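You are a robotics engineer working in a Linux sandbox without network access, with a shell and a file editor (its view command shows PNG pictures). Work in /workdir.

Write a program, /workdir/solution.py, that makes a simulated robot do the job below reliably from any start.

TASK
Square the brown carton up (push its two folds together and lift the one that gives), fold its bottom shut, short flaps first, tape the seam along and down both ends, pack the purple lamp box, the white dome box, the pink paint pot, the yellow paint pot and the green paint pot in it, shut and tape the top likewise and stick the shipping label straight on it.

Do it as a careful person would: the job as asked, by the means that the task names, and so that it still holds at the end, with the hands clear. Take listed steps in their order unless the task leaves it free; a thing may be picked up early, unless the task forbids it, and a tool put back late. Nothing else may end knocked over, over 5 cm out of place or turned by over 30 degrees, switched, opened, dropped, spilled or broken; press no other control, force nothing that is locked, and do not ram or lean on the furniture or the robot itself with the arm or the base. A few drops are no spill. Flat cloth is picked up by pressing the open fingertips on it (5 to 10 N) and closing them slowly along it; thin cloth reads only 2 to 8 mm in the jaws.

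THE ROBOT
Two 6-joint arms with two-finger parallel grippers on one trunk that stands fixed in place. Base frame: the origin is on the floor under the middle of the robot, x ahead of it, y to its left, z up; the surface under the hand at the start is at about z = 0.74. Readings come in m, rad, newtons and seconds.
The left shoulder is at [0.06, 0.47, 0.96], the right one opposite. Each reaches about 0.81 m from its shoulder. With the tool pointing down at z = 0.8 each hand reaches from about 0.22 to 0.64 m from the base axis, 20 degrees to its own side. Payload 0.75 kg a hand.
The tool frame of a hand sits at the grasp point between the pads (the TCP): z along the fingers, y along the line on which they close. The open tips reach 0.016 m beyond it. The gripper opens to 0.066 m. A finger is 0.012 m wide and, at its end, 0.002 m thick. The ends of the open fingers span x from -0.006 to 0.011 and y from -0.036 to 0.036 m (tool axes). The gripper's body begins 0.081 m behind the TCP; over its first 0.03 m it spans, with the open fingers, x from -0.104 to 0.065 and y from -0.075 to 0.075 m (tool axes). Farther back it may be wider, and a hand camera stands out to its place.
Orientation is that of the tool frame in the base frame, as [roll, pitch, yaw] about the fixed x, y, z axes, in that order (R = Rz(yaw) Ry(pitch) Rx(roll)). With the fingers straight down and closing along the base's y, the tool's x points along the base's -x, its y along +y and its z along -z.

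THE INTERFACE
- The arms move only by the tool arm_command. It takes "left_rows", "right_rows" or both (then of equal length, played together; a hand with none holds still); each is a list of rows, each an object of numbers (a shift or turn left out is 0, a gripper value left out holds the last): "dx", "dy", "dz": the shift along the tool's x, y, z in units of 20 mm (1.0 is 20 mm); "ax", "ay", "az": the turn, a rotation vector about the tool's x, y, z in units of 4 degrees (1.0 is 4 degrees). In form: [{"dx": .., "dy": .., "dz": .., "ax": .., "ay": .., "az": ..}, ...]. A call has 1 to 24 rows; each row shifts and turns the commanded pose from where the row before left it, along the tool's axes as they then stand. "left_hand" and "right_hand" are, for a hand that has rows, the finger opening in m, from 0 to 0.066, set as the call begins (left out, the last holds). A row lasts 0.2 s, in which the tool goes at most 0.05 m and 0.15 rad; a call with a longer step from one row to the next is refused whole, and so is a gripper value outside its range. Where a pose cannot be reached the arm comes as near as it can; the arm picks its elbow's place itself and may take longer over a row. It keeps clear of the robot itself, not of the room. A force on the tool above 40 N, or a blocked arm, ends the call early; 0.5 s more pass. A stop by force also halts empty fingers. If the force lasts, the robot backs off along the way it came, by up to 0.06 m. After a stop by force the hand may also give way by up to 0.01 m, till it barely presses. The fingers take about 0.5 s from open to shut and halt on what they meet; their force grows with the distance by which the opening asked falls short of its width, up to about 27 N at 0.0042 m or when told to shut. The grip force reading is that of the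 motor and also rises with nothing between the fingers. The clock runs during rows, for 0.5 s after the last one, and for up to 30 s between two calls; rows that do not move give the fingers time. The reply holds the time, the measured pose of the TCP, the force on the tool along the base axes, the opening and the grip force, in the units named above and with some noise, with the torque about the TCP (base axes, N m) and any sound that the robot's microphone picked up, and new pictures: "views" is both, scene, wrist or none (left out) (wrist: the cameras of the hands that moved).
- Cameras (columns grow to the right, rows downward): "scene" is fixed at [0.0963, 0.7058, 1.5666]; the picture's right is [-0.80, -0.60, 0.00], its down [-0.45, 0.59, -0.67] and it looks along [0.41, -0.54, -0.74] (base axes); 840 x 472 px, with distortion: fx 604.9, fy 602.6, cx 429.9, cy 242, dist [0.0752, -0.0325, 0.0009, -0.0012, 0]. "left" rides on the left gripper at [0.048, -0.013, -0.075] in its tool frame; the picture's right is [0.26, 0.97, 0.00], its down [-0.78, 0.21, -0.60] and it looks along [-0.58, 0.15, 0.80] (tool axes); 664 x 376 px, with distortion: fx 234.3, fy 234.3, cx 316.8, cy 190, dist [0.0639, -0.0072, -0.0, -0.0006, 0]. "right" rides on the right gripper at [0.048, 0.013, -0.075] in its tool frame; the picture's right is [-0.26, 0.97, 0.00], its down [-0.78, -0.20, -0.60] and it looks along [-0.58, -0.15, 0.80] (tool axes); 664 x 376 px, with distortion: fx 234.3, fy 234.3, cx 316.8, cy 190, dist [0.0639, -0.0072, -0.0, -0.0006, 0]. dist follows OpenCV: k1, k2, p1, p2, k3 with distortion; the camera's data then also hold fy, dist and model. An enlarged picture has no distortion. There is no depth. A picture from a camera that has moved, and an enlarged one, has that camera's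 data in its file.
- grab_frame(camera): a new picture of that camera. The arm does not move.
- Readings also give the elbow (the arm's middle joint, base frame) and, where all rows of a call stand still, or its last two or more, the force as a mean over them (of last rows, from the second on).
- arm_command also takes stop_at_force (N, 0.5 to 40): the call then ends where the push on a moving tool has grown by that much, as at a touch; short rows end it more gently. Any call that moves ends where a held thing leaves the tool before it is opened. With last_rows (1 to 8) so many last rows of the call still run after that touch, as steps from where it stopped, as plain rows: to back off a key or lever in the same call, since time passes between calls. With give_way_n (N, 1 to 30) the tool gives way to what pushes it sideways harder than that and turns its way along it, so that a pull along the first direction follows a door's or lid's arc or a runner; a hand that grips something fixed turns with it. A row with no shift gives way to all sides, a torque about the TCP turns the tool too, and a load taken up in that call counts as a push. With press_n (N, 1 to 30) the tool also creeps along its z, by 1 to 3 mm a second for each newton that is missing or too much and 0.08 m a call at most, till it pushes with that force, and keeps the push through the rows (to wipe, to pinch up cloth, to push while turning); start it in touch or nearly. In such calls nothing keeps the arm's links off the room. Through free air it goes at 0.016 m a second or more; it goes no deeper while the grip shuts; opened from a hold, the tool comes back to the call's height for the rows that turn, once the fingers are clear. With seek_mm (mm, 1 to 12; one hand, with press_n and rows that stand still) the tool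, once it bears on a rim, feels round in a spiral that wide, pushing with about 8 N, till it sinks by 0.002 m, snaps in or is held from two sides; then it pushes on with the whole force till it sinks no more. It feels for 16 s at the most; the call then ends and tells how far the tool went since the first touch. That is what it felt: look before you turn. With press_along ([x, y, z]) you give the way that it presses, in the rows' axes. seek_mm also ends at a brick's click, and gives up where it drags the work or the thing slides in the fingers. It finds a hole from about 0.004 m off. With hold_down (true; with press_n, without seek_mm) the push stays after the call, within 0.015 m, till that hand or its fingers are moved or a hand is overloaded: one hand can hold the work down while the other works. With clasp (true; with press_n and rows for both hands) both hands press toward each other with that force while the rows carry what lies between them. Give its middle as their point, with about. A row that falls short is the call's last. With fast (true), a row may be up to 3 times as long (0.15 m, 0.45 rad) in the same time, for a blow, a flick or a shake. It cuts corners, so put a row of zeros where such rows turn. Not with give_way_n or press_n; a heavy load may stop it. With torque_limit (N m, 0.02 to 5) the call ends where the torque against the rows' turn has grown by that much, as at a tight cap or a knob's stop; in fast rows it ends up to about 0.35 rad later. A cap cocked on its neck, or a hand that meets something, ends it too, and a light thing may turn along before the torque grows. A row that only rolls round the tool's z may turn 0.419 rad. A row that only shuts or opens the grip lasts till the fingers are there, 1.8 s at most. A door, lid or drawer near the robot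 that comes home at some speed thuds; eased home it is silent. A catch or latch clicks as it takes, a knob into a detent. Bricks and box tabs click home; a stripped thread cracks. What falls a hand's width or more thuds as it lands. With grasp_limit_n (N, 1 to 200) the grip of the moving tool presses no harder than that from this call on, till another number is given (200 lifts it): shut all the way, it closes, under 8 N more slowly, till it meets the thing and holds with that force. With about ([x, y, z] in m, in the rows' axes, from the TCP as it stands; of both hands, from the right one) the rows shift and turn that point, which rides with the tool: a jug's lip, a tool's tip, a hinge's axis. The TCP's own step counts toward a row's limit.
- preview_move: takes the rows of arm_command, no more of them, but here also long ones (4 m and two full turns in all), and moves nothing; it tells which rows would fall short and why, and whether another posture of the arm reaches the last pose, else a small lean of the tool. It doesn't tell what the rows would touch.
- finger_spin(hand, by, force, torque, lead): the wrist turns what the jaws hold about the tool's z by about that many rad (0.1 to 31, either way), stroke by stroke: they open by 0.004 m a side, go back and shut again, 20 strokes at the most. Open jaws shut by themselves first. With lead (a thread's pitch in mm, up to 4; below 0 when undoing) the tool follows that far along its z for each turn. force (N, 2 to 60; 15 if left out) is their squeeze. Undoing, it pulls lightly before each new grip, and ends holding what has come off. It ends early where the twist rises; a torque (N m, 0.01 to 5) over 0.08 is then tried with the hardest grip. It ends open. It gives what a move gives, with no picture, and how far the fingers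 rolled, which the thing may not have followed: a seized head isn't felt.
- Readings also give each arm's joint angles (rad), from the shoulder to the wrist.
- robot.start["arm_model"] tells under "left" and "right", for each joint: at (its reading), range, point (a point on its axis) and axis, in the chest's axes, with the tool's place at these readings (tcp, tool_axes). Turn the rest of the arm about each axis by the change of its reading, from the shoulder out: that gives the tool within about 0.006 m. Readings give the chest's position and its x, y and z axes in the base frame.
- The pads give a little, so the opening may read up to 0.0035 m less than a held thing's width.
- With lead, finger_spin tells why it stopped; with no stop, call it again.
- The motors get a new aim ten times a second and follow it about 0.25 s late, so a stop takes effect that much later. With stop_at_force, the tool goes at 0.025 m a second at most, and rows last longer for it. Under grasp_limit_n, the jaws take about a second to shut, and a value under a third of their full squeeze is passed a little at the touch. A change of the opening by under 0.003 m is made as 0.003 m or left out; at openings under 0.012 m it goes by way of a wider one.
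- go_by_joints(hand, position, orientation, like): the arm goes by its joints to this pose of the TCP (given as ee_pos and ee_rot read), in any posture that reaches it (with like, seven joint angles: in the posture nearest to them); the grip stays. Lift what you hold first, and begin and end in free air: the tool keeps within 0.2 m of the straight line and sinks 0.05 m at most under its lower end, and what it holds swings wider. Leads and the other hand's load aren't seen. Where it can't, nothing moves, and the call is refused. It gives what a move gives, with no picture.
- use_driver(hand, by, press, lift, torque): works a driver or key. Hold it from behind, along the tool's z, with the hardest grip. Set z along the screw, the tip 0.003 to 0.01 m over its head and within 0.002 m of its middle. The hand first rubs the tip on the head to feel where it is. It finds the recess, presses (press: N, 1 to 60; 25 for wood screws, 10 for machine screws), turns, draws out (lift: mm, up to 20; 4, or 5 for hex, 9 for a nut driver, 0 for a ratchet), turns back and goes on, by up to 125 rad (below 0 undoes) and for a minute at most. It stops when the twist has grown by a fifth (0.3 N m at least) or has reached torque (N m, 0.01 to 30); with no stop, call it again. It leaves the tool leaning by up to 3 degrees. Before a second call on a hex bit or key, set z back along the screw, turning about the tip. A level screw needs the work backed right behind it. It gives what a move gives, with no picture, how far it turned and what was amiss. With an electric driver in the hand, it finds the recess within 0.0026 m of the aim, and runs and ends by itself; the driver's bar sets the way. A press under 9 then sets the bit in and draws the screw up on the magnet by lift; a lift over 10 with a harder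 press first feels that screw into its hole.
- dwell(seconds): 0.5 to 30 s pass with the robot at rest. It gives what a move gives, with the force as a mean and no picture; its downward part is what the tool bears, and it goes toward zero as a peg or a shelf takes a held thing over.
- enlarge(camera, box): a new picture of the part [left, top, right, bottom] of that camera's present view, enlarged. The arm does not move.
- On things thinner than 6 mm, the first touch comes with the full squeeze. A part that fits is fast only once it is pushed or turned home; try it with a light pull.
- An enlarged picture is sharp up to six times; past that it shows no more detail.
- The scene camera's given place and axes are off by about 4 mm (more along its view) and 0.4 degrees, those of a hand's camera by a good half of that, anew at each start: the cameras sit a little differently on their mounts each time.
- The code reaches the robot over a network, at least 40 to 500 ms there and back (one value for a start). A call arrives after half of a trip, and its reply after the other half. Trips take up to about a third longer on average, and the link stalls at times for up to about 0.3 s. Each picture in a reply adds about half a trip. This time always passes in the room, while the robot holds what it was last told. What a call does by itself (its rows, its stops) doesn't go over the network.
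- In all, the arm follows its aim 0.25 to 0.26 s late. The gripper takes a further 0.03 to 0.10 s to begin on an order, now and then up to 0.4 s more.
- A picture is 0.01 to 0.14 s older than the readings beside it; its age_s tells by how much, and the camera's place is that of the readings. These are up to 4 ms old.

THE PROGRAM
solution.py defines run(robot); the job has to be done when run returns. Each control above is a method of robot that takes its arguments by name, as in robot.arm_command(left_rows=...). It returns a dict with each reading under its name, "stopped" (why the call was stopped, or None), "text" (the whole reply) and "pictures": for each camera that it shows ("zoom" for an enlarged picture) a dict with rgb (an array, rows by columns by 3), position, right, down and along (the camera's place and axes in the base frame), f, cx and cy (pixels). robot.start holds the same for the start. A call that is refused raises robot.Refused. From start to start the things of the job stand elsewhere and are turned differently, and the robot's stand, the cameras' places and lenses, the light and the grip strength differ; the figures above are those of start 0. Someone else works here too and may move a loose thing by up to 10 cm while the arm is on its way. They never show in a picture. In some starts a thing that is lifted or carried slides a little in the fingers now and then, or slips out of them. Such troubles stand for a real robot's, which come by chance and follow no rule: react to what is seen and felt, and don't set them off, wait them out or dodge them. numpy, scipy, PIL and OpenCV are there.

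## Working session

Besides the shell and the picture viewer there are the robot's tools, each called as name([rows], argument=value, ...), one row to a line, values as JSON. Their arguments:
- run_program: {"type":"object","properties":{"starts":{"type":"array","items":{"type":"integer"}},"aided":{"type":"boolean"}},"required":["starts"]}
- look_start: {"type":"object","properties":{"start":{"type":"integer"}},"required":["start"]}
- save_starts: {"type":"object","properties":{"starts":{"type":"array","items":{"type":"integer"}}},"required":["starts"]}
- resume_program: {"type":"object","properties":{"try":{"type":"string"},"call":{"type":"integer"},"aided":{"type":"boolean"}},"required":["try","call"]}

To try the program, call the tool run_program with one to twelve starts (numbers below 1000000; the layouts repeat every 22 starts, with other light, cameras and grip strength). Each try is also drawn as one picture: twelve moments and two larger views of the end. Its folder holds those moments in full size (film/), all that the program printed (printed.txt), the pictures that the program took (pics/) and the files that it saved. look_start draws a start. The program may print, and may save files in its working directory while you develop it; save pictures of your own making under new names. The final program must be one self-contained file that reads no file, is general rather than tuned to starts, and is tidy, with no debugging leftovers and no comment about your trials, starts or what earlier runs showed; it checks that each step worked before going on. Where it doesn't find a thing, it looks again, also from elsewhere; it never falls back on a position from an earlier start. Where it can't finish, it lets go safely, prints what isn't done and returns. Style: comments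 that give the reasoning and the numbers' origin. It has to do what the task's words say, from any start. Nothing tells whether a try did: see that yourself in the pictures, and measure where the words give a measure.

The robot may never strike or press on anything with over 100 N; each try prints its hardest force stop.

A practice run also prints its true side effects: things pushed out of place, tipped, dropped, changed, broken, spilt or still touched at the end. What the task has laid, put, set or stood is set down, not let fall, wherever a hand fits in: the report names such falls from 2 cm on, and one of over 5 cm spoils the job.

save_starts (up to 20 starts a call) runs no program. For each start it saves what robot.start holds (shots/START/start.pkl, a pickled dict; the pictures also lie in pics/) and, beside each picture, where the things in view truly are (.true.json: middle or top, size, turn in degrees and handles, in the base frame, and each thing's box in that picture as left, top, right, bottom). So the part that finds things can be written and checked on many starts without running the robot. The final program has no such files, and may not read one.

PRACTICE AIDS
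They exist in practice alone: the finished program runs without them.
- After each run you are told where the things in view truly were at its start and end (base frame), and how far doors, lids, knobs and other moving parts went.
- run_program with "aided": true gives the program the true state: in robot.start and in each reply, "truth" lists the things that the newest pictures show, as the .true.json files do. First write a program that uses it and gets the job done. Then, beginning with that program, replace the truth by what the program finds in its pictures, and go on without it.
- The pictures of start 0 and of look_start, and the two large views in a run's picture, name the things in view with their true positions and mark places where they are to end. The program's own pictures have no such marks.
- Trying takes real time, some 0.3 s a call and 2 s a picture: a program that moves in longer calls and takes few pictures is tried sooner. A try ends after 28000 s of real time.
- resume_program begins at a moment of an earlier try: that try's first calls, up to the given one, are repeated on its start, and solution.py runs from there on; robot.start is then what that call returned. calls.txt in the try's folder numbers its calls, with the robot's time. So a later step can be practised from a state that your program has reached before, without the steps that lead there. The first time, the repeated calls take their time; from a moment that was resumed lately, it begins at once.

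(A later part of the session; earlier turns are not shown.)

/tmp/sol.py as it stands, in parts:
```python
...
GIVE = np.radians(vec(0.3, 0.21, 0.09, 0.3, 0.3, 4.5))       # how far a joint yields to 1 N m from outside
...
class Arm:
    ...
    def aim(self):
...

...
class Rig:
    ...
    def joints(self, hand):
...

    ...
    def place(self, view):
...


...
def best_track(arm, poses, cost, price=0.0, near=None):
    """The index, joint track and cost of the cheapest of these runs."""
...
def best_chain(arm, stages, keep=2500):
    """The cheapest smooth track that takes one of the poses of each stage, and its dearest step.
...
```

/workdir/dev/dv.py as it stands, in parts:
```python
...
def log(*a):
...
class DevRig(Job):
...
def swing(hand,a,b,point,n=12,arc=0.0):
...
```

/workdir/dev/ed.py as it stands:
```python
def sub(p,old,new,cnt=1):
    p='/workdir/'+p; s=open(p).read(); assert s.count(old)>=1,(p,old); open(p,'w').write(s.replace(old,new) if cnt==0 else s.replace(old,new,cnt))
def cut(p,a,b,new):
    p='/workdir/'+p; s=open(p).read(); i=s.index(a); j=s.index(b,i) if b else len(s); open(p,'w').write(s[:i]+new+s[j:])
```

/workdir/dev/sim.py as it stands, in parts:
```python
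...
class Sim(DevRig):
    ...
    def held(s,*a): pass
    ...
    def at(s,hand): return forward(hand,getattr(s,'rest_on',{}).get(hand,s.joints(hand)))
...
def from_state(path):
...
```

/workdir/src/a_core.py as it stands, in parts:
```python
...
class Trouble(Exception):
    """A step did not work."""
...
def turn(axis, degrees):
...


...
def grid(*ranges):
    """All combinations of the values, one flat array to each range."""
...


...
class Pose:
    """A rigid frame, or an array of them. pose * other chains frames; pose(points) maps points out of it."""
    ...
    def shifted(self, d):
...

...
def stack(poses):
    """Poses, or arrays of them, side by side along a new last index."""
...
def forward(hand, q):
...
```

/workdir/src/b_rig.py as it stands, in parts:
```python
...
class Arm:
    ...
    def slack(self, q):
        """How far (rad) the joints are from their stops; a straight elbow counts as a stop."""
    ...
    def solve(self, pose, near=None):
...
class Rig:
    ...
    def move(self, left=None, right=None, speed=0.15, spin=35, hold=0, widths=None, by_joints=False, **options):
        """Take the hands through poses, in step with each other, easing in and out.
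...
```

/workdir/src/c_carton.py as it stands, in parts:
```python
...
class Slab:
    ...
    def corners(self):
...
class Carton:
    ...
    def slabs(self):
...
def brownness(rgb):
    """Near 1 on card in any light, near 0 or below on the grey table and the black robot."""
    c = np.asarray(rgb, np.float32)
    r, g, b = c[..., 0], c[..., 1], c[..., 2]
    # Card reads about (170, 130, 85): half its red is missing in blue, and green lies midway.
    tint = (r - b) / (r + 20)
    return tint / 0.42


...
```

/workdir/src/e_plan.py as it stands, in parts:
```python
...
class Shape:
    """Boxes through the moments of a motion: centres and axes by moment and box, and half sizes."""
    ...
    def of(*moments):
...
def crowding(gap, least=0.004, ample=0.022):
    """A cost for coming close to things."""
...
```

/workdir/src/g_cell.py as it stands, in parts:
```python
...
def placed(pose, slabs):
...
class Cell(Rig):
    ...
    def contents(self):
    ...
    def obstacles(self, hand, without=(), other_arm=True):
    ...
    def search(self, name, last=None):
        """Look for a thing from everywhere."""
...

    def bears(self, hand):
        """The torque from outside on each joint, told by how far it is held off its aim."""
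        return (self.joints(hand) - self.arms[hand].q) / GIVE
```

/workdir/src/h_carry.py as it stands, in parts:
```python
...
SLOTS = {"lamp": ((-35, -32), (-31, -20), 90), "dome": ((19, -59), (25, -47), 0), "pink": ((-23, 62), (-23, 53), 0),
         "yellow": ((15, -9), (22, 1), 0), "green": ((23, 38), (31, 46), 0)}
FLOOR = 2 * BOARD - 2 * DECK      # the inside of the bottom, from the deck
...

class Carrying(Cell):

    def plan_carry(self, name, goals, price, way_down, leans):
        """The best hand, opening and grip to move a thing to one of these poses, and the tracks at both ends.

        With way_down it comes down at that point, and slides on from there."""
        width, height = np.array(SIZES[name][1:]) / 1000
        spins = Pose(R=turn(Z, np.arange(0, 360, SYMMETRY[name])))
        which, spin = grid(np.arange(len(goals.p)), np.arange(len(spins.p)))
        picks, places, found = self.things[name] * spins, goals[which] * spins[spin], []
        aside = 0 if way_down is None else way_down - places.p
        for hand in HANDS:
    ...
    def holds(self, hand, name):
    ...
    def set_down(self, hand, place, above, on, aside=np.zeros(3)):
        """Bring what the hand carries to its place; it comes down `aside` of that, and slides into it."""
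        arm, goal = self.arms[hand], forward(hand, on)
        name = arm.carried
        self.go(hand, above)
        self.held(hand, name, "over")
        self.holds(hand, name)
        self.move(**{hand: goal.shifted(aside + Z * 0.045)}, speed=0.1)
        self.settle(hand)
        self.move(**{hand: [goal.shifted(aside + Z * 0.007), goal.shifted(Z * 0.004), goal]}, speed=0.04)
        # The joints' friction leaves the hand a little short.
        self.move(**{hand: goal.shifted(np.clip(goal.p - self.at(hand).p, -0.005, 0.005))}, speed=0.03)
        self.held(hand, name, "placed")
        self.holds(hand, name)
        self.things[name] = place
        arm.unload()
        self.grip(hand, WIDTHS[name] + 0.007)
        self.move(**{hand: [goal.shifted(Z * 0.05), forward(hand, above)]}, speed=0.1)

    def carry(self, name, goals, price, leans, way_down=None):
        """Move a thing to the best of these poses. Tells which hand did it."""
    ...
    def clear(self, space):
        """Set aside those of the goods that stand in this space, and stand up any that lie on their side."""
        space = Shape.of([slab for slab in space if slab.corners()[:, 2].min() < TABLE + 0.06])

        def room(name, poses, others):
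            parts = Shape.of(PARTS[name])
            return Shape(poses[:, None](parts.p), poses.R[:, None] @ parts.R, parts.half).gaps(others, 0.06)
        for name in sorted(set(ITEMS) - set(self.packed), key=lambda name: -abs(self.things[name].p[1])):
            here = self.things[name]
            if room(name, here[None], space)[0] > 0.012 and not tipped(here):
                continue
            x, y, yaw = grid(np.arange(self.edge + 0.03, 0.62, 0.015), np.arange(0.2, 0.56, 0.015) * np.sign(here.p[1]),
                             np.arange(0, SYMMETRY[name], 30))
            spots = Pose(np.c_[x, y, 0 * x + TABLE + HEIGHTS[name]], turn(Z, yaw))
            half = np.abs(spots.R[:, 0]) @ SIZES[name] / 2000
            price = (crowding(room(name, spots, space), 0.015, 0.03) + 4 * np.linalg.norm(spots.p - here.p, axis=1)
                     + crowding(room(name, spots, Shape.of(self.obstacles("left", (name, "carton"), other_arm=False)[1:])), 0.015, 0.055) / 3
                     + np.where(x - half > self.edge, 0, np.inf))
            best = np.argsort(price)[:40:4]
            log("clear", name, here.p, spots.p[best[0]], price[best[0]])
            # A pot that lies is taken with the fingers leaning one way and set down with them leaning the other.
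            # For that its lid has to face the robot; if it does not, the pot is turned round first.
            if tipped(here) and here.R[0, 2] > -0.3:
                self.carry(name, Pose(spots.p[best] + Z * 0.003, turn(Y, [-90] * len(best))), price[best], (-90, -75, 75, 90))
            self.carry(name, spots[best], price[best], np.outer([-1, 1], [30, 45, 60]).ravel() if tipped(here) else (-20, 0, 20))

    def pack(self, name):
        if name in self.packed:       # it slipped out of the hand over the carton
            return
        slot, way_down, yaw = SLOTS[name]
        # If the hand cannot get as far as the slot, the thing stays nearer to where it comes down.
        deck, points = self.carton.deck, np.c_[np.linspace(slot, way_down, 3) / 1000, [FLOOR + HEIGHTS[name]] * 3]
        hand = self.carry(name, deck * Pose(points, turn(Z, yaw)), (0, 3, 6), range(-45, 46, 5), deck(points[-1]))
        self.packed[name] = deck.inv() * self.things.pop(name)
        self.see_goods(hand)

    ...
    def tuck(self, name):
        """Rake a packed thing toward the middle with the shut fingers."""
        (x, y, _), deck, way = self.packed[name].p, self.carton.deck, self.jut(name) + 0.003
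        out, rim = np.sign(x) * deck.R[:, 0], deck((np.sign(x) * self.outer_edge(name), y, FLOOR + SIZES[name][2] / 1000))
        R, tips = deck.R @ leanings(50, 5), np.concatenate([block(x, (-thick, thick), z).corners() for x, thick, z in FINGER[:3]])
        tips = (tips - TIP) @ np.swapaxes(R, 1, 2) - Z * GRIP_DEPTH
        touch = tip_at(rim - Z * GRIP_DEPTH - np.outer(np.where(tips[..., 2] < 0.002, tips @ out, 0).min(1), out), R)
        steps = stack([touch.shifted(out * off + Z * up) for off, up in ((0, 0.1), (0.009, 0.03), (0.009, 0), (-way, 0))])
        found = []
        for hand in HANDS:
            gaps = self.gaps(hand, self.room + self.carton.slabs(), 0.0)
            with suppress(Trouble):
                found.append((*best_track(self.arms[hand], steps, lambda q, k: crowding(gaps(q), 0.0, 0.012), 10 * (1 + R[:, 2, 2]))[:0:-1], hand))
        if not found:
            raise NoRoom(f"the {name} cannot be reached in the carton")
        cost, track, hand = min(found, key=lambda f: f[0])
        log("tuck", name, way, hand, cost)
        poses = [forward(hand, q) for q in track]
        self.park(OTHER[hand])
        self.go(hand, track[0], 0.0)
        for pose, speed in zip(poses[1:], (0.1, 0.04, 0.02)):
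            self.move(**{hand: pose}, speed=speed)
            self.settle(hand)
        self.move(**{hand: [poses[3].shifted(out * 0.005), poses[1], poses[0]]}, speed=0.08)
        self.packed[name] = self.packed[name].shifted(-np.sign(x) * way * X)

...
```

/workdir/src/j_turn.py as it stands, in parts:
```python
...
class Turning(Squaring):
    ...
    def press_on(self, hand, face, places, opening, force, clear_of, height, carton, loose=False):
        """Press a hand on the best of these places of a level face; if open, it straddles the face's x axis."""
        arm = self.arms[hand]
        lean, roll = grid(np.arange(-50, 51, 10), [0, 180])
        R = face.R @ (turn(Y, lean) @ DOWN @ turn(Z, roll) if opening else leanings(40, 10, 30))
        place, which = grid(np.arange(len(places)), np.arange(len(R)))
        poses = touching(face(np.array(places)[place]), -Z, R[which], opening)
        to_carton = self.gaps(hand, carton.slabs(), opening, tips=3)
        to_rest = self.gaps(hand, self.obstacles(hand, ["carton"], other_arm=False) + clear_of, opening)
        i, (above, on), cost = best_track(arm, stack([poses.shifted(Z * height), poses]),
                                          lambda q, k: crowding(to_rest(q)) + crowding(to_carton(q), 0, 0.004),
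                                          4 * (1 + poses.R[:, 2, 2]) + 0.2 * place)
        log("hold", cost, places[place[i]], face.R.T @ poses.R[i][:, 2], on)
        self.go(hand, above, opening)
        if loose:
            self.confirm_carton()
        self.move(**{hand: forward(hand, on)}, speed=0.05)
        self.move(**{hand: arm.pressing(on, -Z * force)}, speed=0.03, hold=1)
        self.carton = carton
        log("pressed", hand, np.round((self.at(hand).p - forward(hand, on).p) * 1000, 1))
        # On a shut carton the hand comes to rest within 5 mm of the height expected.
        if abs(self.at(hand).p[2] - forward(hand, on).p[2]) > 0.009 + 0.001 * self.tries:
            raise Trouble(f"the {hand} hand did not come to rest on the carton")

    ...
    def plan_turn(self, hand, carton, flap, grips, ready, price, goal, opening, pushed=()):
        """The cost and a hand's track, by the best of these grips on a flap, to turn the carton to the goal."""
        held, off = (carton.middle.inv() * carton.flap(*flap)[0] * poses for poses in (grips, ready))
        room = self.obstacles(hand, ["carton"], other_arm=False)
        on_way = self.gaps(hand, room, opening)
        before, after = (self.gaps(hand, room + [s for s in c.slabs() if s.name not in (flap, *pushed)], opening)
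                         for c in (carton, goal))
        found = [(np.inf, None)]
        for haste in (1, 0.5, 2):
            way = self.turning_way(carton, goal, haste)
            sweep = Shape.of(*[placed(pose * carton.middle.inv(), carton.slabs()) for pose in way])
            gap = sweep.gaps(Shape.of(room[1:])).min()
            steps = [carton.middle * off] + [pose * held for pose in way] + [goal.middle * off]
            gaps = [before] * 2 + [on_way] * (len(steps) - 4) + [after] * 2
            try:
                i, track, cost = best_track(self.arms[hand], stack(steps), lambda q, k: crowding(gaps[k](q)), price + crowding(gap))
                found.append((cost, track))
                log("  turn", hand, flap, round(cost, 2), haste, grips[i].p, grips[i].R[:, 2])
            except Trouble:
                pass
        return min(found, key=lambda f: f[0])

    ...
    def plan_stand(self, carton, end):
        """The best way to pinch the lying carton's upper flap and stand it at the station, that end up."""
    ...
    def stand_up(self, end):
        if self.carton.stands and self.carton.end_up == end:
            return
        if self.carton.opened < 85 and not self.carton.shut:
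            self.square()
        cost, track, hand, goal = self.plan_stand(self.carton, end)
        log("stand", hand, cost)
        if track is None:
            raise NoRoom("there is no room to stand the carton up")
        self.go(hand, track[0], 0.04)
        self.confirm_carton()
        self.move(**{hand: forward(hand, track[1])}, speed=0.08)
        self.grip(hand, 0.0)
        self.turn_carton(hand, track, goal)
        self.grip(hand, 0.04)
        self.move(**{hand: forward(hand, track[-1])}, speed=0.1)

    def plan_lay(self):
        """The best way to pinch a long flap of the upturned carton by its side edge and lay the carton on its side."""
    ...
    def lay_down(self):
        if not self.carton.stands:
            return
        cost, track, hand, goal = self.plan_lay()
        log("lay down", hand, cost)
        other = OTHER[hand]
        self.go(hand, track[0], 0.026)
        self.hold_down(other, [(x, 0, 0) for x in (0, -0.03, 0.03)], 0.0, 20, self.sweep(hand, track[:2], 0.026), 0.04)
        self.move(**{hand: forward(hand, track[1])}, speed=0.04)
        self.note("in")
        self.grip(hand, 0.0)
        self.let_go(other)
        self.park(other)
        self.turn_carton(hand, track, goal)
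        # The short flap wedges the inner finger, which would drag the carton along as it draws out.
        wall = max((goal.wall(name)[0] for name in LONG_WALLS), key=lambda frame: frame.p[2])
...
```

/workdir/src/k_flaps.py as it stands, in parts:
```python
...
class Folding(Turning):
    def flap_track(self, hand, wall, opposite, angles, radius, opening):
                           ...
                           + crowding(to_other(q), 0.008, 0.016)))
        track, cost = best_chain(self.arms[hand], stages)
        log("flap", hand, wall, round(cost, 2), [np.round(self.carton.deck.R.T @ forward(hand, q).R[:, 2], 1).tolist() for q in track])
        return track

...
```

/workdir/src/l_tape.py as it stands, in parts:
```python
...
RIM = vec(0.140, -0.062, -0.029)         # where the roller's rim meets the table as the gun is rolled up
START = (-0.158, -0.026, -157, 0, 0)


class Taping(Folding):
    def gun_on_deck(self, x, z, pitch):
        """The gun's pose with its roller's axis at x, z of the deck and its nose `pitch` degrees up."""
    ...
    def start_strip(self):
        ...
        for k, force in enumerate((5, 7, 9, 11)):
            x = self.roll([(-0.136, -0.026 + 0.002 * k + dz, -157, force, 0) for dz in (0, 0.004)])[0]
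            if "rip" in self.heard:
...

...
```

```bash
cd /workdir/dev; python - <<'E'
from ed import *
sub('src/h_carry.py','''

class Carrying(Cell):
''','''

def room_round(name, poses, others):
    """How near a thing would come to a shape, at each of these poses."""
    parts = Shape.of(PARTS[name])
    return Shape(poses[:, None](parts.p), poses.R[:, None] @ parts.R, parts.half).gaps(others, 0.06)


class Carrying(Cell):
''')
sub('src/h_carry.py','''
        def room(name, poses, others):
            parts = Shape.of(PARTS[name])
            return Shape(poses[:, None](parts.p), poses.R[:, None] @ parts.R, parts.half).gaps(others, 0.06)
''','')
sub('src/h_carry.py','if room(name, here[None], space)','if room_round(name, here[None], space)')
sub('src/h_carry.py','''            price = (crowding(room(name, spots, space), 0.015, 0.03) + 4 * np.linalg.norm(spots.p - here.p, axis=1)
                     + crowding(room(name, spots, Shape.of(self.obstacles("left", (name, "carton"), other_arm=False)[1:])), 0.015, 0.055) / 3
                     + np.where(x - half > self.edge, 0, np.inf))
''','''            others = Shape.of(self.obstacles("left", (name, "carton"), other_arm=False)[1:])
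            price = (crowding(room_round(name, spots, space), 0.015, 0.03) + crowding(room_round(name, spots, others), 0.015, 0.055) / 3
                     + 4 * np.linalg.norm(spots.p - here.p, axis=1) + np.where(x - half > self.edge, 0, np.inf))
''')
sub('src/h_carry.py','''        slot, way_down, yaw = SLOTS[name]
        # If the hand cannot get as far as the slot, the thing stays nearer to where it comes down.
        deck, points = self.carton.deck, np.c_[np.linspace(slot, way_down, 3) / 1000, [FLOOR + HEIGHTS[name]] * 3]
        hand = self.carry(name, deck * Pose(points, turn(Z, yaw)), (0, 3, 6), range(-45, 46, 5), deck(points[-1]))
''','''        (*places, yaw), deck = SLOTS[name], self.carton.deck
        slot, way_down = np.c_[np.array(places) / 1000, [FLOOR + HEIGHTS[name]] * 2]
        # What is packed already may have come to lie in the way down, which is then shifted clear of it.
        shifts = np.stack(grid(np.arange(-6, 7) * 0.002, np.arange(-3, 4) * 0.002, [0]), -1)
        others = Shape.of(self.contents() + [slab for slab in self.carton.slabs() if slab.name[1] == 0])
        gaps = np.minimum(room_round(name, deck * Pose(way_down + shifts, turn(Z, yaw)), others), 0.007 + 0.003 * self.tries)
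        way_down = way_down + shifts[np.argmax(gaps - 0.3 * np.linalg.norm(shifts, axis=1))]
        log("way down", name, way_down)
        # If the hand cannot get as far as the slot, the thing stays nearer to where it comes down.
        goals = deck * Pose(np.linspace(slot, way_down, 3), turn(Z, yaw))
        hand = self.carry(name, goals, (0, 3, 6), range(-45, 46, 5), deck(way_down))
''')
sub('src/h_carry.py','''        self.held(hand, name, "placed")
        self.holds(hand, name)
''','''        self.held(hand, name, "placed")
        log("placed high", name, round((self.at(hand).p[2] - goal.p[2]) * 1000, 1))
        self.holds(hand, name)
        # Fingers that rest on a neighbour keep a thing up to 15 mm high; on top of one, it is 30 mm or more.
        if self.at(hand).p[2] - goal.p[2] > 0.018:
            self.move(**{hand: [goal.shifted(aside + Z * 0.05), forward(hand, above)]}, speed=0.08)
            raise Trouble(f"the {name} came down on something")
''')
E
grep -n "def crowding" -A6 ../src/e_plan.py; sed -n 1,200p sim.py | head -80; cat t_all.py
```

```text
102:def crowding(gap, least=0.004, ample=0.022):
103-    """A cost for coming close to things."""
104-    return np.where(gap > least, 8 * np.maximum(1 - (gap - least) / (ample - least), 0) ** 2, np.inf)
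105-
106-
107-def all_tracks(arm, poses, cost, price=0.0, near=None):
108-    """For each run of poses (by candidate and step) its joint track and its cost.
# the job with no robot: arms go where they are told, things are where they are believed
import sys,os; sys.path.insert(0,'/workdir/dev'); os.makedirs('/tmp/dry',exist_ok=True); os.chdir('/tmp/dry')
import dv
from dv import *
LAY=pickle.load(open('/workdir/st/layouts.pkl','rb'))
class Sim(DevRig):
    def __init__(s,k):
        L=LAY[k]; s.T={}; s.heard=''; s.n=0; s.rows=0; s.trail=[]; s.halt=True; s.arms={h:Arm(h) for h in HANDS}; s.left,s.right=s.arms['left'],s.arms['right']
        s.scene=View({**L['eye'],'rgb':np.zeros((472,840,3),np.uint8)}); s.scene_fix=Pose(); s.blank(); s.reply={'clock':0}
        s.rests={h:s.resting(h) for h in HANDS}
        for h,a in s.arms.items(): a.q=s.rests[h]; a.sent=a.aim; a.width=OPEN
        s.call('x'); s.things={n:Pose(*p) for n,p in L['things'].items()}; s.carton=flat_carton(*L['flat']); s.bound_table()
    def call(s,name,**a):
        for h in HANDS:
            s.reply[h+'_joint angles']=np.insert(s.arms[h].q,2,0); s.reply[h+'_width']=s.arms[h].width; s.reply[h+'_force']=0
        s.rows+=len(a.get('left_rows',a.get('right_rows',[]))); s.n+=1; s.reply.update(stopped=None,text=''); s.heard+='rip'+(' snap' if getattr(s,'stop',None) and s.stop[3]<0 and s.stop[2]<-50 else ''); return s.reply
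    def note(s,*a): pass
    def save(s,*a): pass
    def see_carton(s,*a,**k): pass
    def held(s,*a): pass
    def has(s,*a): return True
    def pinches(s,*a): pass
    def see_gun(s,*a,**k): pass
    def pry(s): return getattr(s,'PRY',25) if s.stop[0]>0.125 and s.levered<0 and (s.stop[3] or s.stop[2]<-43 and s.stop[1]<-0.02) else 0
    def feel_table(s,*a): return dict.fromkeys(HANDS,0.0)
    def look_round(s): [s.park(h) for h in HANDS]
    def bear(s,*a,**k): return (Squaring.bear(s,*a,**k),0.41-0.01*(a[0][-1][0]==21))[1]
    def play(s,tracks,*a,**k):
        for h,t in tracks.items(): s.trail+=[(getattr(s,'k',0),h,q,s.arms[h].width,s.arms[h].load) for q in t[::2]]
        return Rig.play(s,tracks,*a,**k)
    def at(s,hand): return forward(hand,getattr(s,'rest_on',{}).get(hand,s.joints(hand)))
    def see_thing(s,*a,**k): return Pose()
    def look(s,*a,**k): pass
dv.likeness=lambda *a:None
dv.contrast=lambda v,i,o,poses,w:1-np.linalg.norm(poses.p-poses.p.mean(0),axis=1)
dv.snap=dv.roll=lambda *a,**k:None
dv.find_thing=lambda n,v,last=None:last if n=="label" and last.p[2]>0.83 else None
Arm.pressing=lambda s,q,*a:q
def plot(g,extra=(),txt=''):
    im=np.full((300,520,3),255,np.uint8); P=lambda p:(int((0.7-p[1])*370),int((0.9-p[0])*370))
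    for x in np.arange(0.2,0.81,0.1): cv2.line(im,P((x,-0.7)),P((x,0.7)),(225,225,225),1)
    for y in np.arange(-0.6,0.61,0.1): cv2.line(im,P((0.1,y)),P((0.9,y)),(225,225,225) if abs(y)>.01 else (150,150,150),1)
    cv2.line(im,P((g.edge,-0.7)),P((g.edge,0.7)),(255,150,150),1)
    def draw(slabs,col):
        for b in slabs: cv2.polylines(im,[cv2.convexHull(np.array([P(c) for c in b.corners()]))],True,col,1)
    for slabs,col in extra: draw(slabs,col)
    C={'pink':(255,100,160),'yellow':(220,190,0),'green':(0,150,0),'lamp':(130,0,200),'dome':(0,150,200),'gun':(255,0,0)}
    for n,p in g.things.items(): draw(placed(p,PARTS[n]),C.get(n,(0,0,0)))
    draw(g.carton.slabs(),(170,120,60)); cv2.putText(im,txt,(5,20),0,0.55,(0,0,0),1); cv2.rectangle(im,(0,0),(519,299),(0,0,0)); return im
def from_state(path):
    open('log.txt','w'); g=Sim(3); st=pickle.load(open(path if path[0]=='/' else '/workdir/runs/'+path,'rb')); rep=g.reply; g.__dict__.update(st); g.reply=rep; SHOULDER.update(st['shoulder']); g.T={}; g.halt=True; g.call('x'); return g
def tail(*keys): print(''.join(l[:200].rstrip()+'\n' for l in open('log.txt') if l.strip().startswith(keys)),end='')
from sim import *
import faulthandler; faulthandler.dump_traceback_later(int(os.environ.get("TO",500)),exit=True)
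import traceback
os.makedirs(f'/tmp/dry/{os.getpid()}',exist_ok=True); os.chdir(f'/tmp/dry/{os.getpid()}')
ks=[int(a) for a in sys.argv[1:]] or range(20)
for k in ks:
    open('log.txt','w'); g=Sim(k); t0=time.time(); msg='ok'
    try: work(g)
    except (RuntimeError,Trouble) as e: msg=f'step {g.k} '+[l for l in open('log.txt') if l.startswith('TROUBLE')][-1].strip()
    L=open('log.txt').read(); open(f'/tmp/dry/log{k}.txt','w').write(L); L=L.splitlines()
    pickle.dump((g.trail,g.edge),open(f'/tmp/dry/trail{k}.pkl','wb'))
    print(k,msg,g.n,'calls',round(g.rows*0.2),'s',f'{time.time()-t0:.0f}s',[l.split()[1] for l in L if l.startswith('clear')],
      'stand',[l.split()[1][0]+l.split()[2][:4] for l in L if l.startswith('stand')],'lay',[l.split()[2][0]+l.split()[3][:4] for l in L if l.startswith('lay down')],
      'flap',[round(float(l.split()[3])) for l in L if l.startswith('flap')],'hold',[round(float(l.split()[1])) for l in L if l.startswith('hold')],flush=True)
```

```bash
cd /workdir/dev; cat > t_down.py <<'E'
from sim import *
import re
os.makedirs(f'/tmp/dry/{os.getpid()}',exist_ok=True); os.chdir(f'/tmp/dry/{os.getpid()}')
for run in sys.argv[2:]:
    L=open(f'/workdir/runs/{run}/log.txt').read()
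    for name in sys.argv[1].split(','):
        n=re.search(f'SAVED pack{name}_1_0 after call (\\d+)',L).group(1)
        old=[float(l.split()[4])+float(l.split()[5]) for l in L.split(f'SAVED pack{name}_1_0')[1].split('HELD')[0].splitlines() if l.startswith('  carry')]
        g=from_state(f'{run}/c{n}.pkl'); g.tries=0
        try: g.pack(name); m='ok'
        except Trouble as e: m=str(e)
        M=open('log.txt').read().splitlines(); new=[float(l.split()[4])+float(l.split()[5]) for l in M if l.startswith('  carry')]
        print(run,name,m,[l for l in M if l.startswith('way down')][0][8:],min(old),min(new,default=None),flush=True)
E
(python t_down.py green,pink 099_start37 099_start40 099_start41 099_start44 > /tmp/a.txt 2>&1 & python t_down.py green,yellow 099_start46 099_start51 095_start20 095_start33 > /tmp/b.txt 2>&1; wait); cat /tmp/a.txt /tmp/b.txt
```

```text
099_start37 green ok  green [ 0.037  0.044 -0.078] 4.06 4.3
099_start37 pink ok  pink [-0.023  0.053 -0.078] 0.76 0.76
099_start40 green ok  green [ 0.035  0.044 -0.078] 3.64 3.98
099_start40 pink ok  pink [-0.023  0.053 -0.078] 0.74 0.74
099_start41 green ok  green [ 0.035  0.042 -0.078] 3.03 3.44
099_start41 pink ok  pink [-0.023  0.053 -0.078] 0.67 0.67
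099_start44 green ok  green [ 0.039  0.042 -0.078] 5.07 5.67
099_start44 pink ok  pink [-0.023  0.053 -0.078] 0.87 0.87
099_start46 green ok  green [ 0.035  0.042 -0.078] 3.99 3.98
099_start46 yellow ok  yellow [ 0.022  0.001 -0.078] 2.38 2.38
099_start51 green ok  green [ 0.037  0.04  -0.078] 4.81 4.69
099_start51 yellow ok  yellow [ 0.022  0.001 -0.078] 1.94 1.94
095_start20 green ok  green [ 0.037  0.042 -0.078] 5.63 6.73
095_start20 yellow ok  yellow [ 0.022  0.001 -0.078] 4.19 4.19
095_start33 green ok  green [ 0.035  0.046 -0.078] 2.75 3.59
095_start33 yellow ok  yellow [ 0.022  0.005 -0.078] 1.96 2.17
```

```bash
cd /workdir/dev; cat > t_st.py <<'E'
from sim import *
import re
run='099_start40'; L=open(f'/workdir/runs/{run}/log.txt').read()
for n in re.findall('SAVED pre after call (\\d+)',L):
    g=from_state(f'{run}/c{n}.pkl')
    for z,p in ((-0.026,-157),(-0.031,-157),(-0.031,-154),(-0.036,-157),(-0.036,-152)):
        P=g.gun_on_deck(np.array(-0.136),z,p); q=g.right.solve(P*g.gun_held.inv(),g.right.q)
        low=min(s.corners()[:,2].min() for s in placed(P,GUN))-TABLE
        print(n,z,p,'gun above table',round(low*1000),'hand gap',round(g.gaps('right',g.obstacles('right',['carton']),0.022,load=())(q[None])[0]*1000),'slack',round(g.right.slack(q),2),np.round(q,2))
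E
python t_st.py; cd ..; grep -h -A7 "SAVED pre" runs/099_*/log.txt | grep "\-157 " | awk '{$1=$1};1' | cut -c1-110 | head -50
```

```text
159 -0.026 -157 gun above table 81 hand gap 40 slack 0.58 [ 0.15  0.65  1.74 -0.88 -1.    1.73]
159 -0.031 -157 gun above table 76 hand gap 40 slack 0.57 [ 0.15  0.66  1.74 -0.88 -1.01  1.72]
159 -0.031 -154 gun above table 82 hand gap 40 slack 0.59 [ 0.16  0.63  1.75 -0.88 -0.99  1.68]
159 -0.036 -157 gun above table 71 hand gap 40 slack 0.55 [ 0.15  0.67  1.74 -0.87 -1.01  1.71]
159 -0.036 -152 gun above table 81 hand gap 40 slack 0.6 [ 0.16  0.63  1.75 -0.88 -0.99  1.64]
517 -0.026 -157 gun above table -2 hand gap 39 slack 0.36 [ 0.19  0.87  1.66 -0.83 -1.09  1.61]
517 -0.031 -157 gun above table -7 hand gap 34 slack 0.34 [ 0.19  0.88  1.65 -0.82 -1.09  1.6 ]
517 -0.031 -154 gun above table -1 hand gap 40 slack 0.37 [ 0.19  0.85  1.67 -0.82 -1.08  1.56]
517 -0.036 -157 gun above table -12 hand gap 29 slack 0.33 [ 0.19  0.9   1.64 -0.82 -1.1   1.6 ]
517 -0.036 -152 gun above table -2 hand gap 40 slack 0.38 [ 0.2   0.85  1.68 -0.82 -1.07  1.52]
[-158 -26 -157 0 0] n=211 roller=[-157 2 -30] true=[-158 1 -30] pitch=-157 pry=0 dr=1 c=[-1 1 1] t6=0.04 w=21.
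[-136 -22 -157 5 0] n=212 roller=[-133 2 -26] true=[-135 -1 -29] pitch=-157 pry=1 dr=1 c=[-1 1 0] t6=-0.22 w=2
[-158 -26 -157 0 0] n=571 roller=[-157 2 -30] true=[-159 1 -29] pitch=-157 pry=-0 dr=0 c=[-2 1 0] t6=0.01 w=21
[-136 -22 -157 5 0] n=572 roller=[-134 1 -25] true=[-136 1 -24] pitch=-157 pry=0 dr=0 c=[-2 0 0] t6=-0.16 w=21
[-158 -26 -157 0 0] n=160 roller=[-158 2 -30] true=[-159 2 -31] pitch=-157 pry=0 dr=1 c=[0 1 2] t6=0.01 w=21.8
[-136 -22 -157 5 0] n=161 roller=[-130 2 -27] true=[-131 0 -29] pitch=-157 pry=0 dr=1 c=[0 1 2] t6=-0.11 w=21.
[-136 -20 -157 7 0] n=162 roller=[-130 1 -25] true=[-131 0 -26] pitch=-158 pry=0 dr=1 c=[0 1 2] t6=-0.17 w=21.
[-158 -26 -157 0 0] n=518 roller=[-158 0 -29] true=[-160 4 -30] pitch=-157 pry=0 dr=0 c=[-1 1 5] t6=-0.03 w=21
[-136 -22 -157 5 0] n=519 roller=[-133 1 -27] true=[-135 4 -28] pitch=-157 pry=0 dr=1 c=[-2 1 5] t6=-0.20 w=21
[-158 -26 -157 0 0] n=130 roller=[-158 1 -27] true=[-160 -4 -23] pitch=-157 pry=-1 dr=1 c=[-2 -1 0] t6=0.08 w=
[-136 -22 -157 5 0] n=131 roller=[-130 1 -26] true=[-133 -5 -22] pitch=-157 pry=-1 dr=2 c=[-3 -1 -1] t6=-0.10 
[-136 -20 -157 7 0] n=132 roller=[-130 2 -23] true=[-133 -4 -24] pitch=-158 pry=1 dr=2 c=[-3 0 -1] t6=-0.13 w=
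[-158 -26 -157 0 0] n=464 roller=[-156 2 -31] true=[-158 6 -29] pitch=-157 pry=-0 dr=0 c=[-2 0 4] t6=0.04 w=21
[-136 -22 -157 5 0] n=465 roller=[-134 2 -25] true=[-135 1 -23] pitch=-158 pry=-0 dr=1 c=[-1 -1 2] t6=-0.08 w=
[-158 -26 -157 0 0] n=166 roller=[-157 2 -31] true=[-160 -2 -26] pitch=-158 pry=-1 dr=2 c=[-5 -2 0] t6=0.14 w=
[-136 -22 -157 5 0] n=167 roller=[-131 2 -25] true=[-134 -2 -23] pitch=-157 pry=0 dr=2 c=[-4 -1 0] t6=-0.07 w=
[-136 -20 -157 7 0] n=168 roller=[-131 3 -24] true=[-133 -3 -22] pitch=-158 pry=0 dr=2 c=[-3 -1 0] t6=-0.03 w=
[-158 -26 -157 0 0] n=533 roller=[-157 1 -31] true=[-160 -1 -27] pitch=-157 pry=-0 dr=1 c=[-4 -2 1] t6=-0.04 w
[-136 -22 -157 5 0] n=534 roller=[-133 3 -26] true=[-136 2 -22] pitch=-157 pry=-0 dr=1 c=[-5 -2 1] t6=-0.14 w=
[-136 -20 -157 7 0] n=535 roller=[-132 1 -23] true=[-135 0 -22] pitch=-158 pry=0 dr=1 c=[-4 -1 1] t6=-0.18 w=2
[-158 -26 -157 0 0] n=164 roller=[-158 2 -30] true=[-161 -1 -26] pitch=-157 pry=-0 dr=1 c=[-4 -2 0] t6=-0.03 w
[-136 -22 -157 5 0] n=165 roller=[-135 2 -24] true=[-138 0 -23] pitch=-157 pry=0 dr=1 c=[-3 0 0] t6=-0.09 w=21
[-158 -26 -157 0 0] n=505 roller=[-156 2 -28] true=[-159 -1 -24] pitch=-157 pry=-0 dr=2 c=[-4 -1 1] t6=0.06 w=
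[-136 -22 -157 5 0] n=506 roller=[-134 1 -23] true=[-136 -2 -23] pitch=-157 pry=0 dr=1 c=[-3 -1 1] t6=-0.11 w=
[-158 -26 -157 0 0] n=163 roller=[-157 2 -29] true=[-157 -2 -27] pitch=-157 pry=0 dr=2 c=[-1 -2 0] t6=0.11 w=2
[-136 -22 -157 5 0] n=164 roller=[-133 1 -25] true=[-134 -5 -24] pitch=-157 pry=1 dr=2 c=[-1 -2 -1] t6=-0.17 w
[-158 -26 -157 0 0] n=486 roller=[-158 2 -30] true=[-160 -4 -30] pitch=-157 pry=1 dr=2 c=[-3 -1 -3] t6=0.01 w=
[-136 -22 -157 5 0] n=487 roller=[-133 1 -25] true=[-136 -6 -24] pitch=-157 pry=1 dr=2 c=[-4 -2 -3] t6=-0.13 w
```

```bash
cd /workdir/dev; python - <<'E'
from ed import *
sub('src/l_tape.py','''START = (-0.158, -0.026, -157, 0, 0)
''','''# A stop is the roller's x and z over the deck, the gun's pitch, and the push along x and z. The first one is
# off the far wall, as low as the roll stays clear of the table; the tape's free end hangs 15 mm lower still.
START = (-0.158, -0.036, -152, 0, 0)
''')
sub('src/l_tape.py','''(-0.136, -0.026 + 0.002 * k + dz, -157, force, 0)''','''(-0.136, START[1] + 0.002 * k + dz, START[2], force, 0)''')
E
cd ..; python dev/build.py /tmp/sol.py; cat dev/lint.py | head -20; cat dev/build.py; python dev/lint.py /tmp/sol.py
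```

```text
2620 lines
import ast,sys,builtins,symtable
src=open(sys.argv[1] if sys.argv[1:] else '/workdir/solution.py').read(); t=ast.parse(src)
top=symtable.symtable(src,'s','exec'); G={s.get_name() for s in top.get_symbols() if s.is_assigned() or s.is_imported() or s.is_namespace()}
used=set()
def walk(tb):
    for s in tb.get_symbols():
        if s.is_referenced() and (s.is_global() or tb is top):
            used.add(s.get_name())
            if s.get_name() not in G and not hasattr(builtins,s.get_name()): print('undefined',s.get_name(),tb.get_name(),tb.get_lineno())
    for c in tb.get_children(): walk(c)
walk(top); print('unused globals',G-used)
for f in ast.walk(t):
    if isinstance(f,ast.FunctionDef):
        st={n.id for n in ast.walk(f) if isinstance(n,ast.Name) and isinstance(n.ctx,ast.Store)}|{a.arg for a in f.args.args}
        ld={n.id for n in ast.walk(f) if isinstance(n,ast.Name) and isinstance(n.ctx,ast.Load)}|{n.target.id for n in ast.walk(f) if isinstance(n,ast.AugAssign) and isinstance(n.target,ast.Name)}
        u=st-ld-{'_','self'}
        if u: print('unused',f.name,f.lineno,u)
A={n.attr for n in ast.walk(t) if isinstance(n,ast.Attribute) and isinstance(n.ctx,ast.Load)}
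print('attrs never read',{n.attr for n in ast.walk(t) if isinstance(n,ast.Attribute) and isinstance(n.ctx,ast.Store)}-A)
print('methods never used',{f.name for c in ast.walk(t) if isinstance(c,ast.ClassDef) for f in c.body if isinstance(f,ast.FunctionDef) and not f.name.startswith('__')}-A)
# src/*.py -> one tidy file, without the development calls
import ast,glob,re,sys
src=open('/workdir/src/0_head.txt').read()+''.join(open(f).read() for f in sorted(glob.glob('/workdir/src/*.py')))
DEV={'note','save','saw','saw_thing','saw_round','saw_packed','held','trouble'}
def dev(e):
    if isinstance(e,ast.IfExp): return dev(e.body)
    if not isinstance(e,ast.Call): return False
    f=e.func
    return (isinstance(f,ast.Name) and f.id in('log','roll')) or (isinstance(f,ast.Attribute) and f.attr in DEV and getattr(f.value,'id','')=='self')
drop=set()
for n in ast.walk(ast.parse(src)):
    if isinstance(n,ast.Expr) and dev(n.value): drop|=set(range(n.lineno,n.end_lineno+1))
out=''.join(l for i,l in enumerate(src.splitlines(True),1) if i not in drop)
out=out.replace('        self.blank()\n\n    def blank(self):\n','').replace('            self.views = views\n','')
ast.parse(out); open(sys.argv[1] if sys.argv[1:] else '/workdir/solution.py','w').write(out); print(out.count('\n'),'lines')
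unused globals {'run'}
unused brownness 628 {'g'}
unused tuck 1726 {'cost'}
unused press_on 1988 {'i', 'cost'}
unused plan_turn 2036 {'i'}
unused stand_up 2082 {'cost'}
unused lay_down 2120 {'cost'}
unused flap_track 2145 {'cost'}
unused plan_gun 2297 {'cost'}
attrs never read set()
methods never used {'bears'}
self attrs undefined set()
longest line 157
```

```bash
cd /workdir/dev; python - <<'E'
from ed import *
sub('src/c_carton.py','''    c = np.asarray(rgb, np.float32)
    r, g, b = c[..., 0], c[..., 1], c[..., 2]
    # Card reads about (170, 130, 85): half its red is missing in blue, and green lies midway.
    tint = (r - b) / (r + 20)
    return tint / 0.42
''','''    r, _, b = np.moveaxis(np.asarray(rgb, np.float32), -1, 0)
    # Card reads about (170, 130, 85): half its red is missing in blue, and green lies midway.
    return (r - b) / (r + 20) / 0.42
''')
sub('src/c_carton.py','''    c = np.asarray(rgb, np.float32)
    r, g, b = c[..., 0], c[..., 1], c[..., 2]
    share''','''    r, g, b = np.moveaxis(np.asarray(rgb, np.float32), -1, 0)
    share''')
sub('src/h_carry.py','''                found.append((*best_track(self.arms[hand], steps, lambda q, k: crowding(gaps(q), 0.0, 0.012), 10 * (1 + R[:, 2, 2]))[:0:-1], hand))
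''','''                _, track, cost = best_track(self.arms[hand], steps, lambda q, k: crowding(gaps(q), 0.0, 0.012), 10 * (1 + R[:, 2, 2]))
                found.append((cost, track, hand))
''')
sub('src/h_carry.py','''        cost, track, hand = min(found, key=lambda f: f[0])
        log("tuck", name, way, hand, cost)''','''        _, track, hand = min(found, key=lambda f: f[0])
        log("tuck", name, way, hand, _)''')
sub('src/j_turn.py','''        i, (above, on), cost = best_track(arm, stack([poses.shifted(Z * height), poses]),
                                          lambda q, k: crowding(to_rest(q)) + crowding(to_carton(q), 0, 0.004),
                                          4 * (1 + poses.R[:, 2, 2]) + 0.2 * place)
        log("hold", cost, places[place[i]], face.R.T @ poses.R[i][:, 2], on)''','''        _, (above, on), _ = best_track(arm, stack([poses.shifted(Z * height), poses]),
                                       lambda q, k: crowding(to_rest(q)) + crowding(to_carton(q), 0, 0.004),
                                       4 * (1 + poses.R[:, 2, 2]) + 0.2 * place)
        log("hold", _, on)''')
sub('src/j_turn.py','''                i, track, cost = best_track(self.arms[hand], stack(steps)''','''                _, track, cost = best_track(self.arms[hand], stack(steps)''')
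sub('src/j_turn.py','''haste, grips[i].p, grips[i].R[:, 2])''','''haste, grips[_].p, grips[_].R[:, 2])''')
sub('src/j_turn.py','''        cost, track, hand, goal = self.plan_stand(self.carton, end)
        log("stand", hand, cost)''','''        _, track, hand, goal = self.plan_stand(self.carton, end)
        log("stand", hand, _)''')
sub('src/j_turn.py','''        cost, track, hand, goal = self.plan_lay()
        log("lay down", hand, cost)''','''        _, track, hand, goal = self.plan_lay()
        log("lay down", hand, _)''')
sub('src/k_flaps.py','''        track, cost = best_chain(self.arms[hand], stages)
        log("flap", hand, wall, round(cost, 2),''','''        track, _ = best_chain(self.arms[hand], stages)
        log("flap", hand, wall, round(_, 2),''')
sub('src/l_tape.py','''        i, track, cost = best_track(
            self.right, steps, lambda q, k: np.where(q[:, 4] < 0, crowding(bare(q)) + (k > 2 and crowding(laden(q), -0.01)), np.inf), slant + 2 * abs(swing))
        log("gun", slant[i], swing[i], round(cost, 1),''','''
        def cost(q, k):
            return np.where(q[:, 4] < 0, crowding(bare(q)) + (k > 2 and crowding(laden(q), -0.01)), np.inf)
        i, track, _ = best_track(self.right, steps, cost, slant + 2 * abs(swing))
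        log("gun", slant[i], swing[i], round(_, 1),''')
sub('src/g_cell.py','''

    def bears(self, hand):
        """The torque from outside on each joint, told by how far it is held off its aim."""
        return (self.joints(hand) - self.arms[hand].q) / GIVE
''','''
''')
E
cat >> dv.py <<'E'
DevRig.bears=lambda g,hand:(g.joints(hand)-g.arms[hand].q)/GIVE
E
cd ..; python dev/build.py /tmp/sol.py; python dev/lint.py /tmp/sol.py; cat src/0_head.txt src/a_core.py
```

```text
2616 lines
unused globals {'run'}
attrs never read set()
methods never used set()
self attrs undefined set()
longest line 148
"""Make up a carton, pack it, tape it and label it, with two soft arms and three cameras.

The arms' readings are off by degrees, so the arms and the cameras are first calibrated on the flat
carton. Every step then begins with a fresh look at the table, plans its motions on a model of boxes,
and checks by sight, touch or sound that it worked. A step that did not is let go of and begun again.
"""
from contextlib import suppress

import cv2
import numpy as np
from scipy.ndimage import gaussian_filter, map_coordinates
from scipy.optimize import least_squares
from scipy.spatial.distance import cdist
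from scipy.spatial.transform import Rotation

X, Y, Z = np.eye(3)
TABLE = 0.74                      # height of the table top, from the job's description
HANDS = ("left", "right")
OTHER = {"left": "right", "right": "left"}


class Trouble(Exception):
    """A step did not work."""


class NoRoom(Trouble):
    """No way was found that keeps clear of everything."""


class NoWay(Trouble):
    """The robot refused what was planned for it."""


# ---------------------------------------------------------------- geometry

def vec(*v):
    return np.array(v, float)


def unit(v):
    v = np.asarray(v, float)
    return v / np.linalg.norm(v)


def turn(axis, degrees):
    x, y, z = unit(axis)
    K, a = np.array([[0, -z, y], [z, 0, -x], [-y, x, 0]]), np.radians(degrees)[..., None, None]
    return np.eye(3) + np.sin(a) * K + (1 - np.cos(a)) * K @ K


def apply(R, v):
    return (R @ np.asarray(v, float)[..., None])[..., 0]


def grid(*ranges):
    """All combinations of the values, one flat array to each range."""
    return [values.ravel() for values in np.meshgrid(*ranges, indexing="ij")]


def rotvec(R):
    return Rotation.from_matrix(R).as_rotvec()


def from_rotvec(v):
    return Rotation.from_rotvec(v).as_matrix()


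def rot_about(i, j, a):
    """The turn of axis i toward axis j by a (rad), for one angle or an array of them."""
    R = np.zeros(np.shape(a) + (3, 3))
    R[..., 3 - i - j, 3 - i - j] = 1
    R[..., i, i] = R[..., j, j] = np.cos(a)
    R[..., j, i] = np.sin(a)
    R[..., i, j] = -R[..., j, i]
    return R


def rot_z(a):
    return rot_about(0, 1, a)


def rot_y(a):
    return rot_about(2, 0, a)


def axes_zy(z, y):
    """Tool axes with the fingers along z, closing as nearly along y as that allows."""
    z = unit(z)
    y = unit(np.asarray(y, float) - z * np.dot(y, z))
    return np.c_[np.cross(y, z), y, z]


def axes_zx(z, x):
    z = unit(z)
    x = unit(np.asarray(x, float) - z * np.dot(x, z))
    return np.c_[x, np.cross(z, x), z]


class Pose:
    """A rigid frame, or an array of them. pose * other chains frames; pose(points) maps points out of it."""

    def __init__(self, p=(0, 0, 0), R=None):
        self.p = np.array(p, float)
        self.R = np.eye(3) if R is None else np.array(R, float)
        if self.p.shape != self.R.shape[:-1]:
            shape = np.broadcast_shapes(self.p.shape, self.R.shape[:-1])
            self.p, self.R = np.broadcast_to(self.p, shape), np.broadcast_to(self.R, shape + (3,))

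    def __mul__(self, other):
        return Pose(self(other.p), self.R @ other.R)

    def __call__(self, points):
        return apply(self.R, points) + self.p

    def __getitem__(self, index):
        return Pose(self.p[index], self.R[index])

    def inv(self):
        back = np.swapaxes(self.R, -1, -2)
        return Pose(-apply(back, self.p), back)

    def shifted(self, d):
        return Pose(self.p + np.asarray(d, float), self.R)

    def turned(self, axis, degrees, about=None):
        Q = turn(axis, degrees)
        c = self.p if about is None else np.asarray(about, float)
        return Pose(c + apply(Q, self.p - c), Q @ self.R)

    def toward(self, other, t):
        return Pose(self.p + (other.p - self.p) * t,
                    self.R @ from_rotvec(rotvec(self.R.T @ other.R) * t))

    def gap(self, other):
        """Distance (m) and angle (degrees) to another pose."""
        return (np.linalg.norm(other.p - self.p),
                np.degrees(np.linalg.norm(rotvec(self.R.T @ other.R))))


def stack(poses):
    """Poses, or arrays of them, side by side along a new last index."""
    return Pose(np.stack(np.broadcast_arrays(*[pose.p for pose in poses]), -2),
                np.stack(np.broadcast_arrays(*[pose.R for pose in poses]), -3))


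# -------------------------------------------------------------- kinematics
# Link lengths and joint ranges are those of robot.start["arm_model"] with all joints at zero.
# The third of its seven joints is fixed, so six are kept here.

READ_SHOULDER = {"left": vec(0.06, 0.47, 0.96), "right": vec(0.06, -0.47, 0.96)}
SHOULDER = dict(READ_SHOULDER)            # where the shoulders truly are, once the arms are calibrated
SENSE = {"left": -1, "right": 1}          # the left arm's waist and rolls count the other way
UPPER_ARM, FOREARM, WRIST_TO_TCP = vec(0.0595, 0, 0.3), 0.3, 0.1998
JOINT_MIN = vec(-3.054, -1.815, 0.035, -3.054, -1.833, -3.054)
JOINT_MAX = vec(3.054, 1.222, 3.107, 3.054, 2.199, 3.054)


def links(hand, q):
    """Origins and axes of upper arm, forearm, wrist and tool, for one set of angles or many."""
    s, q = SENSE[hand], np.asarray(q, float)
    upper = rot_z(s * q[..., 0]) @ rot_y(q[..., 1])
    elbow = SHOULDER[hand] + upper @ UPPER_ARM
    fore = upper @ rot_y(q[..., 2])
    wrist = elbow + fore[..., 2] * FOREARM
    rolled = fore @ rot_z(s * q[..., 3])
    R = rolled @ rot_y(q[..., 4]) @ rot_z(s * q[..., 5])
    origins = np.stack([SHOULDER[hand] + 0 * elbow, elbow, wrist, wrist + R[..., 2] * WRIST_TO_TCP], -2)
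    return origins, np.stack([upper, fore, rolled, R], -3)


def chain(hand, q):
    """The tool's pose, the joints' axes and a point on each."""
    s, (origins, (upper, fore, rolled, R)) = SENSE[hand], links(hand, q)
    axes = np.array([s * Z, upper[:, 1], upper[:, 1], s * fore[:, 2], rolled[:, 1], s * R[:, 2]])
    return Pose(origins[3], R), axes, origins[[0, 0, 1, 2, 2, 2]]


def forward(hand, q):
    origins, axes = links(hand, q)
    return Pose(origins[..., 3, :], axes[..., 3, :, :])


def as_read(hand, q):
    """The tool's pose as the robot reckons it from these readings."""
    return forward(hand, q).shifted(READ_SHOULDER[hand] - SHOULDER[hand])


def inverse(hand, p, R):
    """The two elbow-up joint sets (wrist bent one way or the other) for poses; NaN if too far."""
    s = SENSE[hand]
    w = p - R[..., 2] * WRIST_TO_TCP - SHOULDER[hand]
    upper, kink = np.linalg.norm(UPPER_ARM), np.arctan2(UPPER_ARM[0], UPPER_ARM[2])
    c = ((w * w).sum(-1) - upper ** 2 - FOREARM ** 2) / (2 * upper * FOREARM)
    bend, waist = np.arccos(np.where(np.abs(c) <= 1, c, np.nan)), np.arctan2(w[..., 1], w[..., 0])
    lean = (np.arctan2(np.hypot(w[..., 0], w[..., 1]), w[..., 2])
            - np.arctan2(FOREARM * np.sin(bend), upper + FOREARM * np.cos(bend)))
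    M = np.swapaxes(rot_z(waist) @ rot_y(lean + bend), -1, -2) @ R
    return np.array([np.stack([s * waist, lean - kink, bend + kink, s * np.arctan2(k * M[..., 1, 2], k * M[..., 0, 2]),
                               k * np.arccos(np.clip(M[..., 2, 2], -1, 1)),
                               s * np.arctan2(k * M[..., 2, 1], -k * M[..., 2, 0])], -1) for k in (1, -1)])


def postures(hand, pose):
    return [q for q in inverse(hand, pose.p, pose.R) if np.isfinite(q).all()]


def nearest_posture(hand, pose, q):
    found = postures(hand, pose)
    return min(found, key=lambda other: np.abs(other - q).sum()) if found else None


def force_torque(hand, q, force, point):
    """The torque on each joint of a force that acts at a point given in the tool's frame."""
    pose, axes, points = chain(hand, q)
    return (axes * np.cross(pose(point) - points, force)).sum(1)


def gravity_torque(hand, q):
    """Weight's torque on each joint, with rough link masses for an arm of this size."""
    pose, axes, points = chain(hand, q)
    shoulder, elbow, wrist = points[1], points[2], points[3]
    masses = ((1, 0.79, shoulder + (elbow - shoulder) * 0.68), (2, 0.73, elbow + (wrist - elbow) * 0.62),
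              (4, 0.67, wrist + pose.R[:, 2] * 0.082))
    torque = np.zeros(6)
    for last, mass, at in masses:
        arm = np.cross(at - points[:last + 1], -9.81 * mass * Z)
        torque[:last + 1] += (axes[:last + 1] * arm).sum(1)
    return torque


# ----------------------------------------------------------------- cameras

class View:
    """A picture with the place and lens of its camera."""

    def __init__(self, picture):
        self.rgb = np.asarray(picture["rgb"])
        self.given = Pose(picture["position"], Rotation.from_matrix(
            np.c_[picture["right"], picture["down"], picture["along"]]).as_matrix())
        self.pose = self.given
        self.focal = vec(picture["f"], picture.get("fy", picture["f"]))
        self.centre = vec(picture["cx"], picture["cy"])
        self.dist = np.array(picture.get("dist", np.zeros(5)), float)
        self.size = vec(self.rgb.shape[1], self.rgb.shape[0])

    def project(self, points, pose=None):
        """Pixels of points; those behind the camera or far outside its field land off the picture."""
        pose = pose or self.pose
        v = (np.atleast_2d(points) - pose.p) @ pose.R
        depth = np.maximum(v[:, 2], 1e-6)
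        x, y = np.clip(v[:, 0] / depth, -2, 2), np.clip(v[:, 1] / depth, -2, 2)
        k1, k2, p1, p2, k3 = self.dist
        r2 = np.minimum(x * x + y * y, 4.0)
        g = 1 + r2 * (k1 + r2 * (k2 + r2 * k3))
        uv = np.c_[x * g + 2 * p1 * x * y + p2 * (r2 + 2 * x * x),
                   y * g + p1 * (r2 + 2 * y * y) + 2 * p2 * x * y] * self.focal + self.centre
        uv[v[:, 2] < 0.005] = -1000
        return uv

    def rays(self, pixels):
        K = np.array([[self.focal[0], 0, self.centre[0]], [0, self.focal[1], self.centre[1]], [0, 0, 1]])
        flat = cv2.undistortPoints(np.asarray(pixels, float).reshape(-1, 1, 2), K, self.dist).reshape(-1, 2)
        d = np.c_[flat, np.ones(len(flat))] @ self.pose.R.T
        return d / np.linalg.norm(d, axis=1, keepdims=True)

    def at_height(self, pixels, z):
        d = self.rays(pixels)
        return self.pose.p + d * ((z - self.pose.p[2]) / d[:, 2])[:, None]

    def inside(self, uv, border=0):
        return ((uv >= border) & (uv <= self.size - 1 - border)).all(-1)

    def sample(self, image, uv):
        return map_coordinates(image, [uv[..., 1], uv[..., 0]], order=1, cval=np.nan)

    def plan(self, image, z, x_range, y_range, cell):
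        """The image laid out on the level plane z: rows run along x, columns along y."""
        xs, ys = np.arange(*x_range, cell), np.arange(*y_range, cell)
        uv = self.project(np.stack(grid(xs, ys, [z]), -1)).reshape(len(xs), len(ys), 2).astype(np.float32)
        return cv2.remap(image, uv[..., 0], uv[..., 1], cv2.INTER_LINEAR), self.inside(uv)
```

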